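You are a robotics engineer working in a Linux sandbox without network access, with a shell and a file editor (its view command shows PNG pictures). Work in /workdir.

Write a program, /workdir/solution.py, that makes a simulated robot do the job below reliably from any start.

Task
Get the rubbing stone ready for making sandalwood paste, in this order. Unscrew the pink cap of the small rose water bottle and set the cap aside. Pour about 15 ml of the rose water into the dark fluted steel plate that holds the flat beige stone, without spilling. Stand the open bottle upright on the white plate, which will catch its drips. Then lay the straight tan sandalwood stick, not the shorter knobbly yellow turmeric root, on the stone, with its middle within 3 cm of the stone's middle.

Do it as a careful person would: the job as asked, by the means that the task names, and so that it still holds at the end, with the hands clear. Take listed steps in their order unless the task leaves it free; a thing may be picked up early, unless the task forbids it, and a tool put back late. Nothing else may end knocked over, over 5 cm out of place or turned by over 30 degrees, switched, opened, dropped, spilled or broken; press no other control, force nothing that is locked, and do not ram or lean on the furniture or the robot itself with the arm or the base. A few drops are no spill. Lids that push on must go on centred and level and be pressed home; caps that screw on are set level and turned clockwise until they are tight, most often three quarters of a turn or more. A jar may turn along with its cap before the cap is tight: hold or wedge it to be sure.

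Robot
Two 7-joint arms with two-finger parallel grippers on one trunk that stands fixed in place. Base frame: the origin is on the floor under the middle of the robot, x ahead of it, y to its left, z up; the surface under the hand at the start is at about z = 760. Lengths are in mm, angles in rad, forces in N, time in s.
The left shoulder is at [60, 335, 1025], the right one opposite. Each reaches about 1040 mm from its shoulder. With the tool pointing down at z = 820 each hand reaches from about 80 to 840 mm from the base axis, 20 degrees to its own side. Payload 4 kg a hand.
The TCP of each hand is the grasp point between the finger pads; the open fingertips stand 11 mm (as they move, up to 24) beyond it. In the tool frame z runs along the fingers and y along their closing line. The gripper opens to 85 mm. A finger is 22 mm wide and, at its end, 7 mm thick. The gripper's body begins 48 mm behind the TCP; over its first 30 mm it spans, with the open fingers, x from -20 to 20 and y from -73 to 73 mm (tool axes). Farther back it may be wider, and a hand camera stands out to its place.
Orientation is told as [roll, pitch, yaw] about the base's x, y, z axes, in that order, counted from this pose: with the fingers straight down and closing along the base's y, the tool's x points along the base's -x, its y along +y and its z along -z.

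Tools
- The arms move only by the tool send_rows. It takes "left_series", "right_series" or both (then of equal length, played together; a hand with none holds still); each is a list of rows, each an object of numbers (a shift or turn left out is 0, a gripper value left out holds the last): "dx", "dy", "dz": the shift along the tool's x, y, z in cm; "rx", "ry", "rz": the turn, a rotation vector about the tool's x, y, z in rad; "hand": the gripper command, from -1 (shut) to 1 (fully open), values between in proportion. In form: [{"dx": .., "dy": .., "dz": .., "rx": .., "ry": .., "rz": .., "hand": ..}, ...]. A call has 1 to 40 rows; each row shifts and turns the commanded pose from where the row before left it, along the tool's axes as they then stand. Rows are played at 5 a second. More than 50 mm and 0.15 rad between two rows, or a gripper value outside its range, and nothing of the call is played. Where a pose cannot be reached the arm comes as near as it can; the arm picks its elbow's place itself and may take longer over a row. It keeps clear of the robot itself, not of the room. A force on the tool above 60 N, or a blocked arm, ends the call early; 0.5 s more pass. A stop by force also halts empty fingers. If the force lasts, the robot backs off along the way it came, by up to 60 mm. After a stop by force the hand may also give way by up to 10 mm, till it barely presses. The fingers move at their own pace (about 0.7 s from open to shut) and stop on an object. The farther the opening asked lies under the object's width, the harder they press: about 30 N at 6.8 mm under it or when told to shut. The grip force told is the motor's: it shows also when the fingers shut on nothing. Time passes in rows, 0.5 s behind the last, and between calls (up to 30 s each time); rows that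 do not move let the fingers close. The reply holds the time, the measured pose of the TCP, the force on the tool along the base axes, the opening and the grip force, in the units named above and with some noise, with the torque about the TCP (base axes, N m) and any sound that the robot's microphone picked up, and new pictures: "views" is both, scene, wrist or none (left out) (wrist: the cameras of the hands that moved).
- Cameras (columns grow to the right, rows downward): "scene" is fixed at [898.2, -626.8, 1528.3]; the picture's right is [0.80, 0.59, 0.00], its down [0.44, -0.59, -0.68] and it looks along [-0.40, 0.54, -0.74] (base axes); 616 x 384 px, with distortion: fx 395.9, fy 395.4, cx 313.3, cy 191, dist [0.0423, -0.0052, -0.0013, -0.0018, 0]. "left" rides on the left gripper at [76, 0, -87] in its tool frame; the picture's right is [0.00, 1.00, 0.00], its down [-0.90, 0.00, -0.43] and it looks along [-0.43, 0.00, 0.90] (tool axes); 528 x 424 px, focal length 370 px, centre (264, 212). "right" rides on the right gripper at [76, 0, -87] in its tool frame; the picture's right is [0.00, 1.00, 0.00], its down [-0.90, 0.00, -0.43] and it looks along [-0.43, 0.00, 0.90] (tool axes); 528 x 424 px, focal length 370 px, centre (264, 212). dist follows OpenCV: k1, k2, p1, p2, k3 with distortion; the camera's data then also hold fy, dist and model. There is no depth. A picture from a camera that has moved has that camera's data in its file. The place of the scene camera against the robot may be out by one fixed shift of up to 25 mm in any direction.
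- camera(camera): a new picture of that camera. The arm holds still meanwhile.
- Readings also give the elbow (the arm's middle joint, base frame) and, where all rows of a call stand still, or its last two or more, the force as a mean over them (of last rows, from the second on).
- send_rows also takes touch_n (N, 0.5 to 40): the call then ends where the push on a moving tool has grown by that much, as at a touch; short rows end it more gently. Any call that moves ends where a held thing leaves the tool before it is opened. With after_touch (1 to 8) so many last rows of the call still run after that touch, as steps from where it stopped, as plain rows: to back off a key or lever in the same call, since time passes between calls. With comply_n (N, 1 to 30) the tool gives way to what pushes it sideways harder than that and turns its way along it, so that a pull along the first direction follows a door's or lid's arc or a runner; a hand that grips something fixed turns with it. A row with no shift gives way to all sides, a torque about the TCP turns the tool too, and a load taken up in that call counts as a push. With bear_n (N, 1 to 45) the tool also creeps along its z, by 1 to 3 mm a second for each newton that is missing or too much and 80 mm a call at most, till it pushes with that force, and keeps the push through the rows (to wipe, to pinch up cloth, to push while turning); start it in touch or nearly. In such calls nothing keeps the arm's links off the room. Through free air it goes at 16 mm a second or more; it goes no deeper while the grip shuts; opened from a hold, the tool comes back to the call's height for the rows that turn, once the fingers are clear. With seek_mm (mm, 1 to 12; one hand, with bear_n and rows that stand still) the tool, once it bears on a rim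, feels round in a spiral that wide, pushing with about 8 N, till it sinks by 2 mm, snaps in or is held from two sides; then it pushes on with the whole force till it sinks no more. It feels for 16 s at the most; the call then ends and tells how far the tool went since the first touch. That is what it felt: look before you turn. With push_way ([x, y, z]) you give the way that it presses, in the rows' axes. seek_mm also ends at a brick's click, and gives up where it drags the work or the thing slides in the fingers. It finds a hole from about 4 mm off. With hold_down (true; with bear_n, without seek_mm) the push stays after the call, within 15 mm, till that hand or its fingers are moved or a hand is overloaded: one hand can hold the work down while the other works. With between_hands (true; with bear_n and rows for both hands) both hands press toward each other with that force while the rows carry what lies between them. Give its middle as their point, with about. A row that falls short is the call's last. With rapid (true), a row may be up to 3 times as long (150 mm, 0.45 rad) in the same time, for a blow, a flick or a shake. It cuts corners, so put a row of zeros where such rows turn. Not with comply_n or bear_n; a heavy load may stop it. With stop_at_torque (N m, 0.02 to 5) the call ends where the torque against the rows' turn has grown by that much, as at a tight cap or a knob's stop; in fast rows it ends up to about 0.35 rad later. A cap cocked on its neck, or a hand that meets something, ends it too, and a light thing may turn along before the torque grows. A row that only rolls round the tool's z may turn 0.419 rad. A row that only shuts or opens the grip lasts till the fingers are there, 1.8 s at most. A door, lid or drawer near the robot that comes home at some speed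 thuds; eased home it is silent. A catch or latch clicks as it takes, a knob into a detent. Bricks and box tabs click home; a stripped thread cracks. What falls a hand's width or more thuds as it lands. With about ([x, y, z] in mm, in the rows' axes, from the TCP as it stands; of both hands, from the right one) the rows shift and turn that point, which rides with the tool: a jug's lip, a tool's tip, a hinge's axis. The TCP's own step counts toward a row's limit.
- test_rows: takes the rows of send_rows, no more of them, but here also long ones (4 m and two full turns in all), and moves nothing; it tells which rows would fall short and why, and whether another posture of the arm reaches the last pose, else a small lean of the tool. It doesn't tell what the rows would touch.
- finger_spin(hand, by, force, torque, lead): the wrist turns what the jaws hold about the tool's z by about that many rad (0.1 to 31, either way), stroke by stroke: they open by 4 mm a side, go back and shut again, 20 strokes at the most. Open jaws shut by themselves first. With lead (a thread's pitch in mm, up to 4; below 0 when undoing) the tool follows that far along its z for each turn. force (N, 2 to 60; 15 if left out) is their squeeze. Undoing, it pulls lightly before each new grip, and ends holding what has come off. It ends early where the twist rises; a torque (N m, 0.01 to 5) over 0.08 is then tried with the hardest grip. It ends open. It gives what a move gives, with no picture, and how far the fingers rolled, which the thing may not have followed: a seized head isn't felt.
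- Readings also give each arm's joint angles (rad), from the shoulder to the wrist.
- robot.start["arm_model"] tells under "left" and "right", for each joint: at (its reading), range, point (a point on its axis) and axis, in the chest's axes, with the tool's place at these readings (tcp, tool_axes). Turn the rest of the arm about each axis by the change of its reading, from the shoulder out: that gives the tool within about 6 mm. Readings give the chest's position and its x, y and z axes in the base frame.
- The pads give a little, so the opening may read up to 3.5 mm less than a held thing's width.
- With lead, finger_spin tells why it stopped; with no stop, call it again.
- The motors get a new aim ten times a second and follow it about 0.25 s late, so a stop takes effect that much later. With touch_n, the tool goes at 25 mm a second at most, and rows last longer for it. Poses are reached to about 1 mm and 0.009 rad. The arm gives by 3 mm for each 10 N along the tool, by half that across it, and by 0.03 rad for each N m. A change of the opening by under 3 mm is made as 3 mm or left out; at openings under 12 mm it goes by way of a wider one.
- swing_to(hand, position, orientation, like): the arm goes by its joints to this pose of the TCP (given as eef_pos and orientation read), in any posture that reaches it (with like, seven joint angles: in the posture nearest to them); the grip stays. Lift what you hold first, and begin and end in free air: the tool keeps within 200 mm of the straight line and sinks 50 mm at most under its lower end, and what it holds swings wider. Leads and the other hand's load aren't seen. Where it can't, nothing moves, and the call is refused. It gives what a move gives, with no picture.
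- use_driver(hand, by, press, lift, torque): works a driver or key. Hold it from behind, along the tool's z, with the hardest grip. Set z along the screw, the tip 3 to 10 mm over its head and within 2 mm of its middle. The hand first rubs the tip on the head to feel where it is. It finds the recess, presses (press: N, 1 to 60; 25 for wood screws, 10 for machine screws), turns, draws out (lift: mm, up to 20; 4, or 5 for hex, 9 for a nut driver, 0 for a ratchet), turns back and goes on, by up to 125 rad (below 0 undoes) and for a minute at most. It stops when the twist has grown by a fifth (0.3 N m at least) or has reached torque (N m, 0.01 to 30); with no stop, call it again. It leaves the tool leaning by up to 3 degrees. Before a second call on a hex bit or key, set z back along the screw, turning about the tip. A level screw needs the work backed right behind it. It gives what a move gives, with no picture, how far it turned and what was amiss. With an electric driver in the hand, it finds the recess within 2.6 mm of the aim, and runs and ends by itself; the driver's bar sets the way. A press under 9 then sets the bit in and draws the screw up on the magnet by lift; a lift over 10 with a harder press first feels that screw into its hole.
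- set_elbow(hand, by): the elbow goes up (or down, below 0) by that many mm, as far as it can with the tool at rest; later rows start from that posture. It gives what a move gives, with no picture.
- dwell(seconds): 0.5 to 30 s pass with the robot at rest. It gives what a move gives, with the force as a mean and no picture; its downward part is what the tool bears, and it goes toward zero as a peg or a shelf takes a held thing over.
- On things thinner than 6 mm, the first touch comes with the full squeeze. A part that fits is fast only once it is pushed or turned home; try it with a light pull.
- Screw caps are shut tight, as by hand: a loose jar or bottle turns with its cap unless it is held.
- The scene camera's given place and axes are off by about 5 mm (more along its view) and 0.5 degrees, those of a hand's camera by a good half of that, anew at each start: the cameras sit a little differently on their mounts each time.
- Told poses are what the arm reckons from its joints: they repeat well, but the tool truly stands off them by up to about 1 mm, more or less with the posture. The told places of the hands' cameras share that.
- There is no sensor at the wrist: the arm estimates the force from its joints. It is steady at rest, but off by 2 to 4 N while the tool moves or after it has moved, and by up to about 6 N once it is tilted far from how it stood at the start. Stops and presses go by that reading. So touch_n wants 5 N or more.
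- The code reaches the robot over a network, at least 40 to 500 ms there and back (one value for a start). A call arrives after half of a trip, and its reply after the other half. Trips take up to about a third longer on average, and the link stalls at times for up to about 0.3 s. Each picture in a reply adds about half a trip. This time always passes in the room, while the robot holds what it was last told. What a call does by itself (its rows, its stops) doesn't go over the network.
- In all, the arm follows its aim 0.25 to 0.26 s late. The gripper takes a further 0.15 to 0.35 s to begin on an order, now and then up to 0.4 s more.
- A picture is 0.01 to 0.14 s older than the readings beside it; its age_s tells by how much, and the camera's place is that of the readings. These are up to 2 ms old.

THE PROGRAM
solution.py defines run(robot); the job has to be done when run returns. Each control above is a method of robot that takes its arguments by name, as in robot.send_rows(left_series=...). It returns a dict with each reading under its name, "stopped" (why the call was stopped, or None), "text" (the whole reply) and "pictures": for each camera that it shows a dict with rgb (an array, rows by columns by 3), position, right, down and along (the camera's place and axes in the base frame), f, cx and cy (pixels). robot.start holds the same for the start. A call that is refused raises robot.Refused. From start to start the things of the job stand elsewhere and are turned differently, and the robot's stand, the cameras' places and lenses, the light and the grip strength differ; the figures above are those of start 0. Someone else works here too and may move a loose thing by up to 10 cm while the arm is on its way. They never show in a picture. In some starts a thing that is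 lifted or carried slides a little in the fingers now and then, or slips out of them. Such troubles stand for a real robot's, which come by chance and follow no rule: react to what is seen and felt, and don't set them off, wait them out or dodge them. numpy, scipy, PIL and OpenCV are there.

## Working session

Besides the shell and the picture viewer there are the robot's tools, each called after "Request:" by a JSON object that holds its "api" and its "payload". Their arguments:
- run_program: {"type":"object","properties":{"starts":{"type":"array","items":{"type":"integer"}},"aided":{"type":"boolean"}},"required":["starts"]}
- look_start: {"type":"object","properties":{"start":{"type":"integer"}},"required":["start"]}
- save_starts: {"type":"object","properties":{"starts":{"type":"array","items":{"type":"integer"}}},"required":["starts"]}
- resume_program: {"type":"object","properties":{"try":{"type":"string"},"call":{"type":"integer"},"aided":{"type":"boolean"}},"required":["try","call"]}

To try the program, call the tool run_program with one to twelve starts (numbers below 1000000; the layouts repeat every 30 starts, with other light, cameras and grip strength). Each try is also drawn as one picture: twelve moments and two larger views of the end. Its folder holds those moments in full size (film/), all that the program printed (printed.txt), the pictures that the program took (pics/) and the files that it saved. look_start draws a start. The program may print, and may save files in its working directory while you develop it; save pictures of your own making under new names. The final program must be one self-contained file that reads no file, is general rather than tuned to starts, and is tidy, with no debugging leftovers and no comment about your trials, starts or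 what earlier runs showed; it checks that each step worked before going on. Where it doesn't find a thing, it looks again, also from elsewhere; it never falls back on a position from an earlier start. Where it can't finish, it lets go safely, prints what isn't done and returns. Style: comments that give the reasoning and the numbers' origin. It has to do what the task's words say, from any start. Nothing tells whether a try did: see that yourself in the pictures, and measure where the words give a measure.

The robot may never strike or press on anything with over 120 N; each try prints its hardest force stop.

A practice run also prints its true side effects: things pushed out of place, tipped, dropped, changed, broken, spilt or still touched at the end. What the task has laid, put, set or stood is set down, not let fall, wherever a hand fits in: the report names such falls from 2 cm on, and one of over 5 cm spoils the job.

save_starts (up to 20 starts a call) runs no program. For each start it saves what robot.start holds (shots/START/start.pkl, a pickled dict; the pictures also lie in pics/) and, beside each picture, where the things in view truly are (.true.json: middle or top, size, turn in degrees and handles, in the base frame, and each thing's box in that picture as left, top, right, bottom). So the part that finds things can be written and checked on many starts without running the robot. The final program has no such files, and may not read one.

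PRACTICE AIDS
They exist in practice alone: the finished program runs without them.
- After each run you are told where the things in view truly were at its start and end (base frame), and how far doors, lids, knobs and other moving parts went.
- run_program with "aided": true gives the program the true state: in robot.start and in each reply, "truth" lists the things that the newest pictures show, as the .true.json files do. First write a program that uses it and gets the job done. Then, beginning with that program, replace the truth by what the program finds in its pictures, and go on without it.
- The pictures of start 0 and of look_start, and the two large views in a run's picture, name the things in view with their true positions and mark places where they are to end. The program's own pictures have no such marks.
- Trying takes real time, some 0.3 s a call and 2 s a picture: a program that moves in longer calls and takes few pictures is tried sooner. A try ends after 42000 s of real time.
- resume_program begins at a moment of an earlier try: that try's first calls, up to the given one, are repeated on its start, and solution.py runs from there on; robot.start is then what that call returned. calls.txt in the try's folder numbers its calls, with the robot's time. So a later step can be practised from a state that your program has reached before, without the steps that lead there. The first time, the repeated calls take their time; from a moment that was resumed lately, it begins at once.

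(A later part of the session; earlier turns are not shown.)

View /workdir/runs/033_start25/film.png

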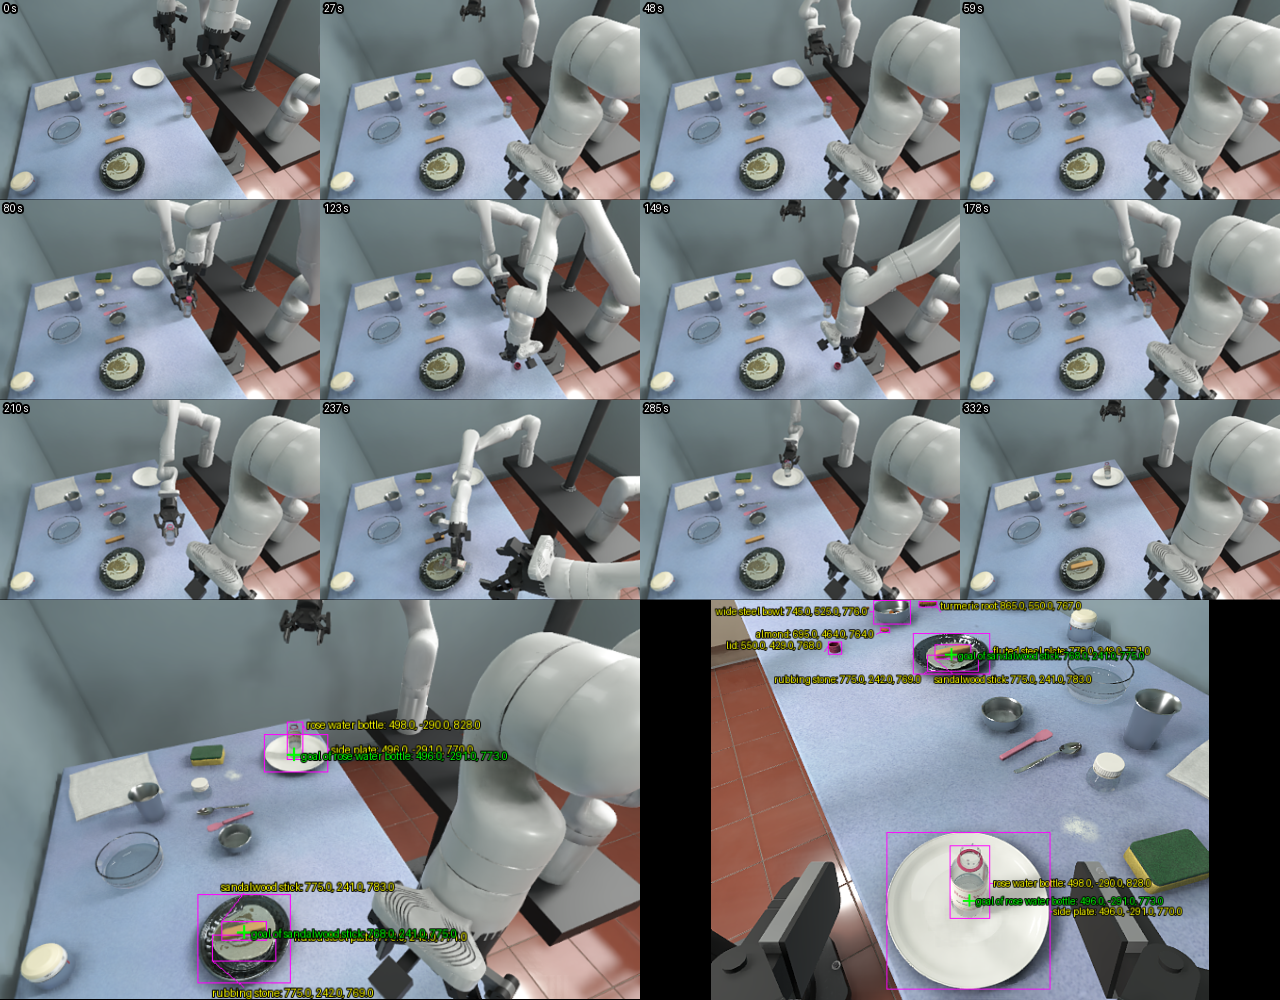

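View /workdir/runs/033_start27/film.png

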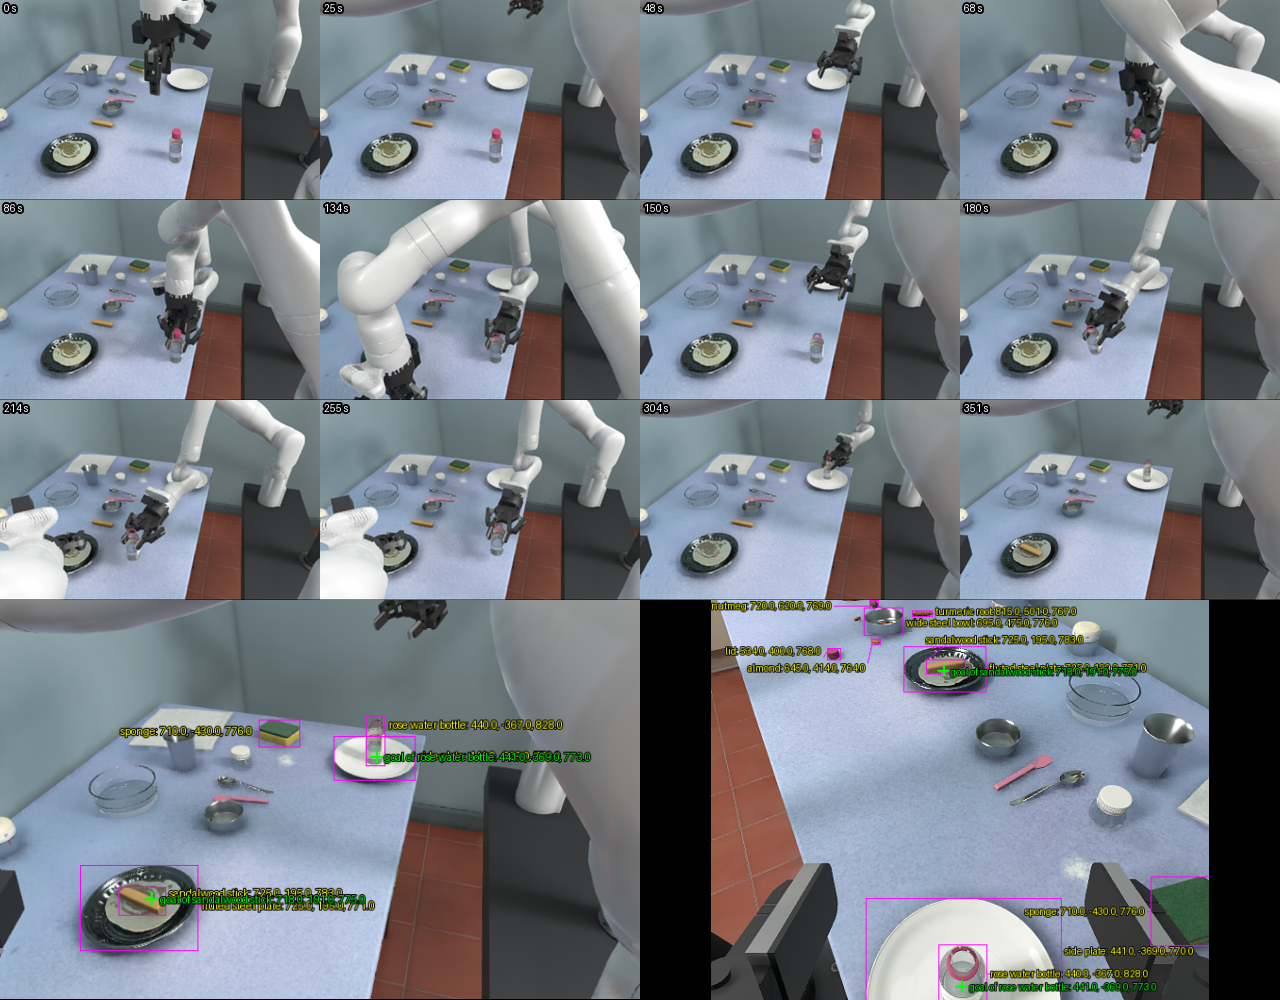

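View /workdir/runs/033_start24/film.png

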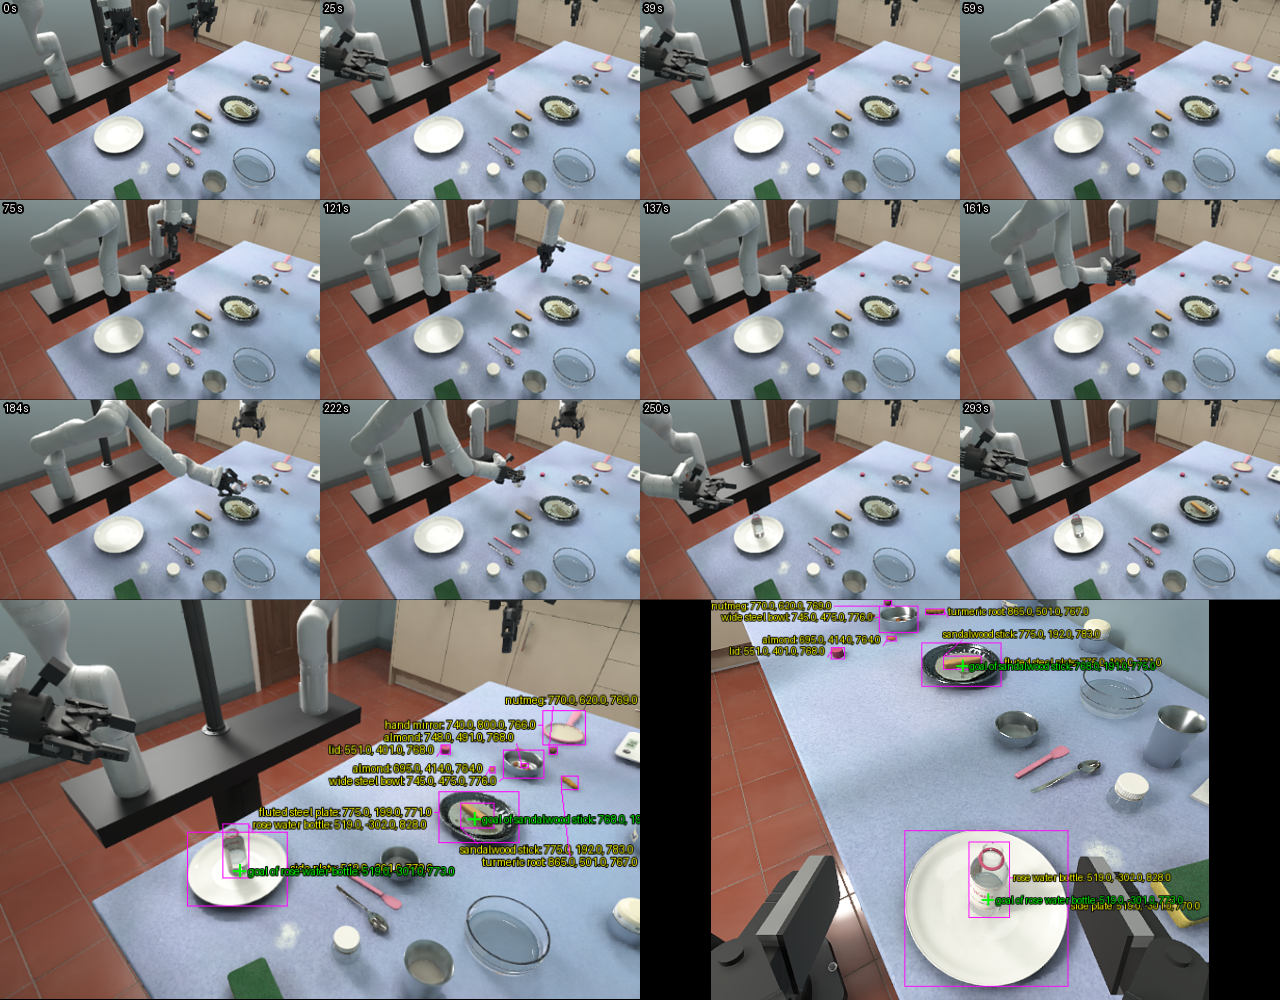

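```bash
cd /workdir && python - <<'E'
from PIL import Image, ImageDraw
import glob
S=[20,21,22,23,26,28,29]
W,H=960,300
sheet=Image.new('RGB',(2*W,4*H))
for k,s in enumerate(S):
    im=Image.open(f'runs/033_start{s}/film.png').convert('RGB').crop((0,600,1280,1000)).resize((W,H),Image.LANCZOS)
    ImageDraw.Draw(im).text((4,4),f'start {s}',fill=(255,0,0))
    sheet.paste(im,(k%2*W,k//2*H))
sheet.save('view/ends_033.png')
# the last top view of the steel plate in each of the ten tries
sheet=Image.new('RGB',(5*352,2*283))
for k,s in enumerate(range(20,30)):
    f=sorted(glob.glob(f'runs/033_start{s}/pics/*left.png'))[-1]
    im=Image.open(f).convert('RGB').resize((352,283),Image.LANCZOS)
    ImageDraw.Draw(im).text((4,4),f'start {s}',fill=(255,0,0))
    sheet.paste(im,(k%5*352,k//5*283))
sheet.save('view/plates_033.png')
E
cat runs/033_start25/printed.txt
```

```text
The cap is not in the fingers: looking for it.
The bottle has slipped in the jaws: standing it down and taking it anew.
Tilted to 86.9 degrees: the level went from 53.7 to 40.6 mm.
Poured 16.5 ml.
The stick lies 2 mm from the stone's middle.
Done.
```

View /workdir/view/ends_033.png

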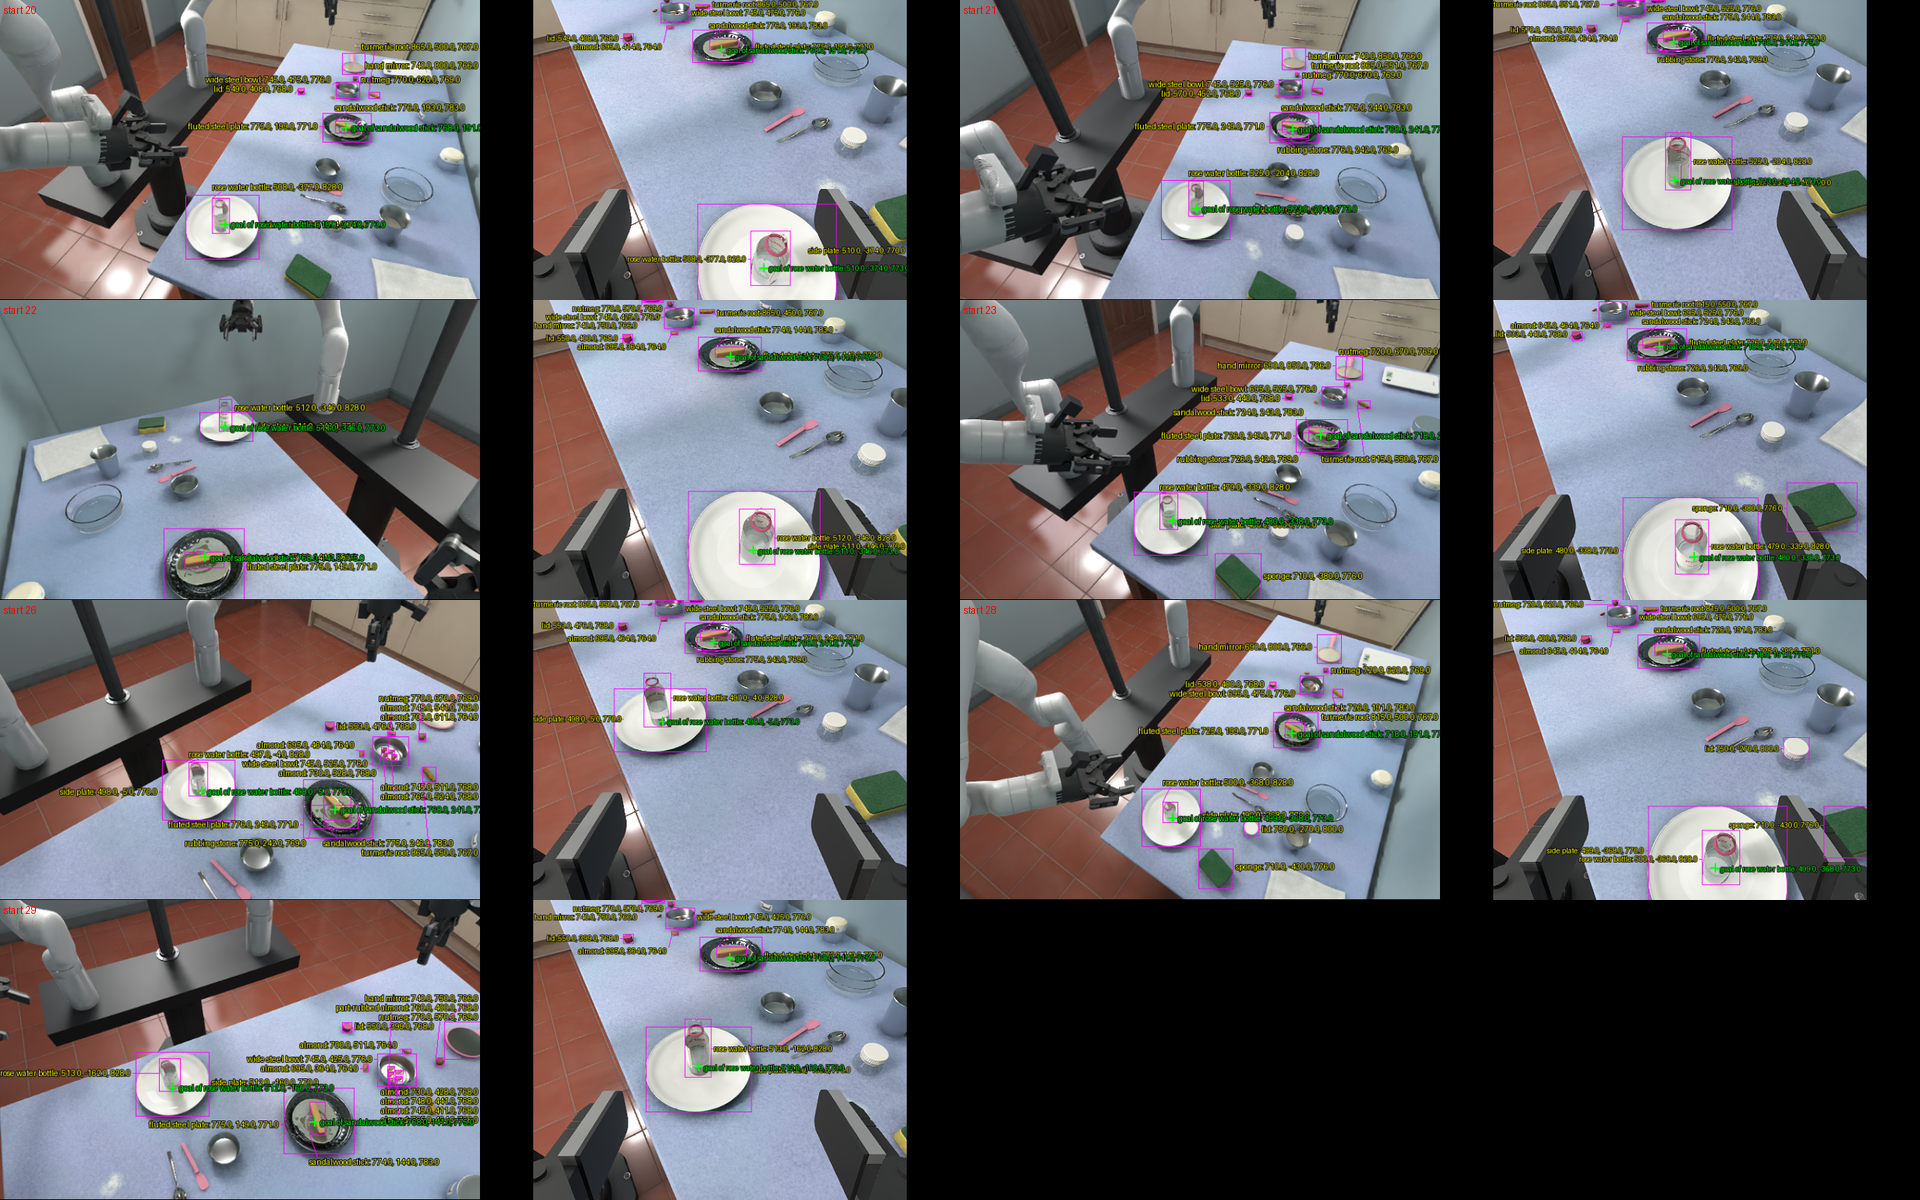

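View /workdir/view/plates_033.png

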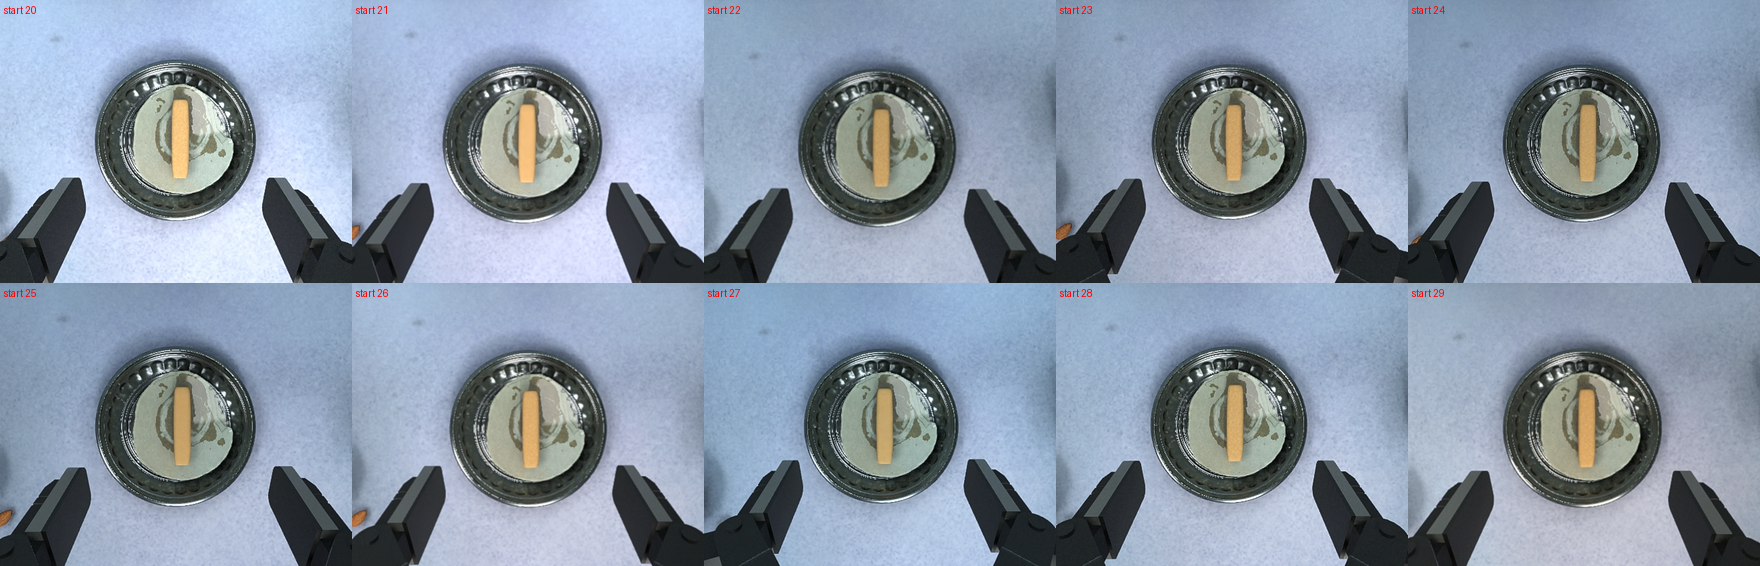

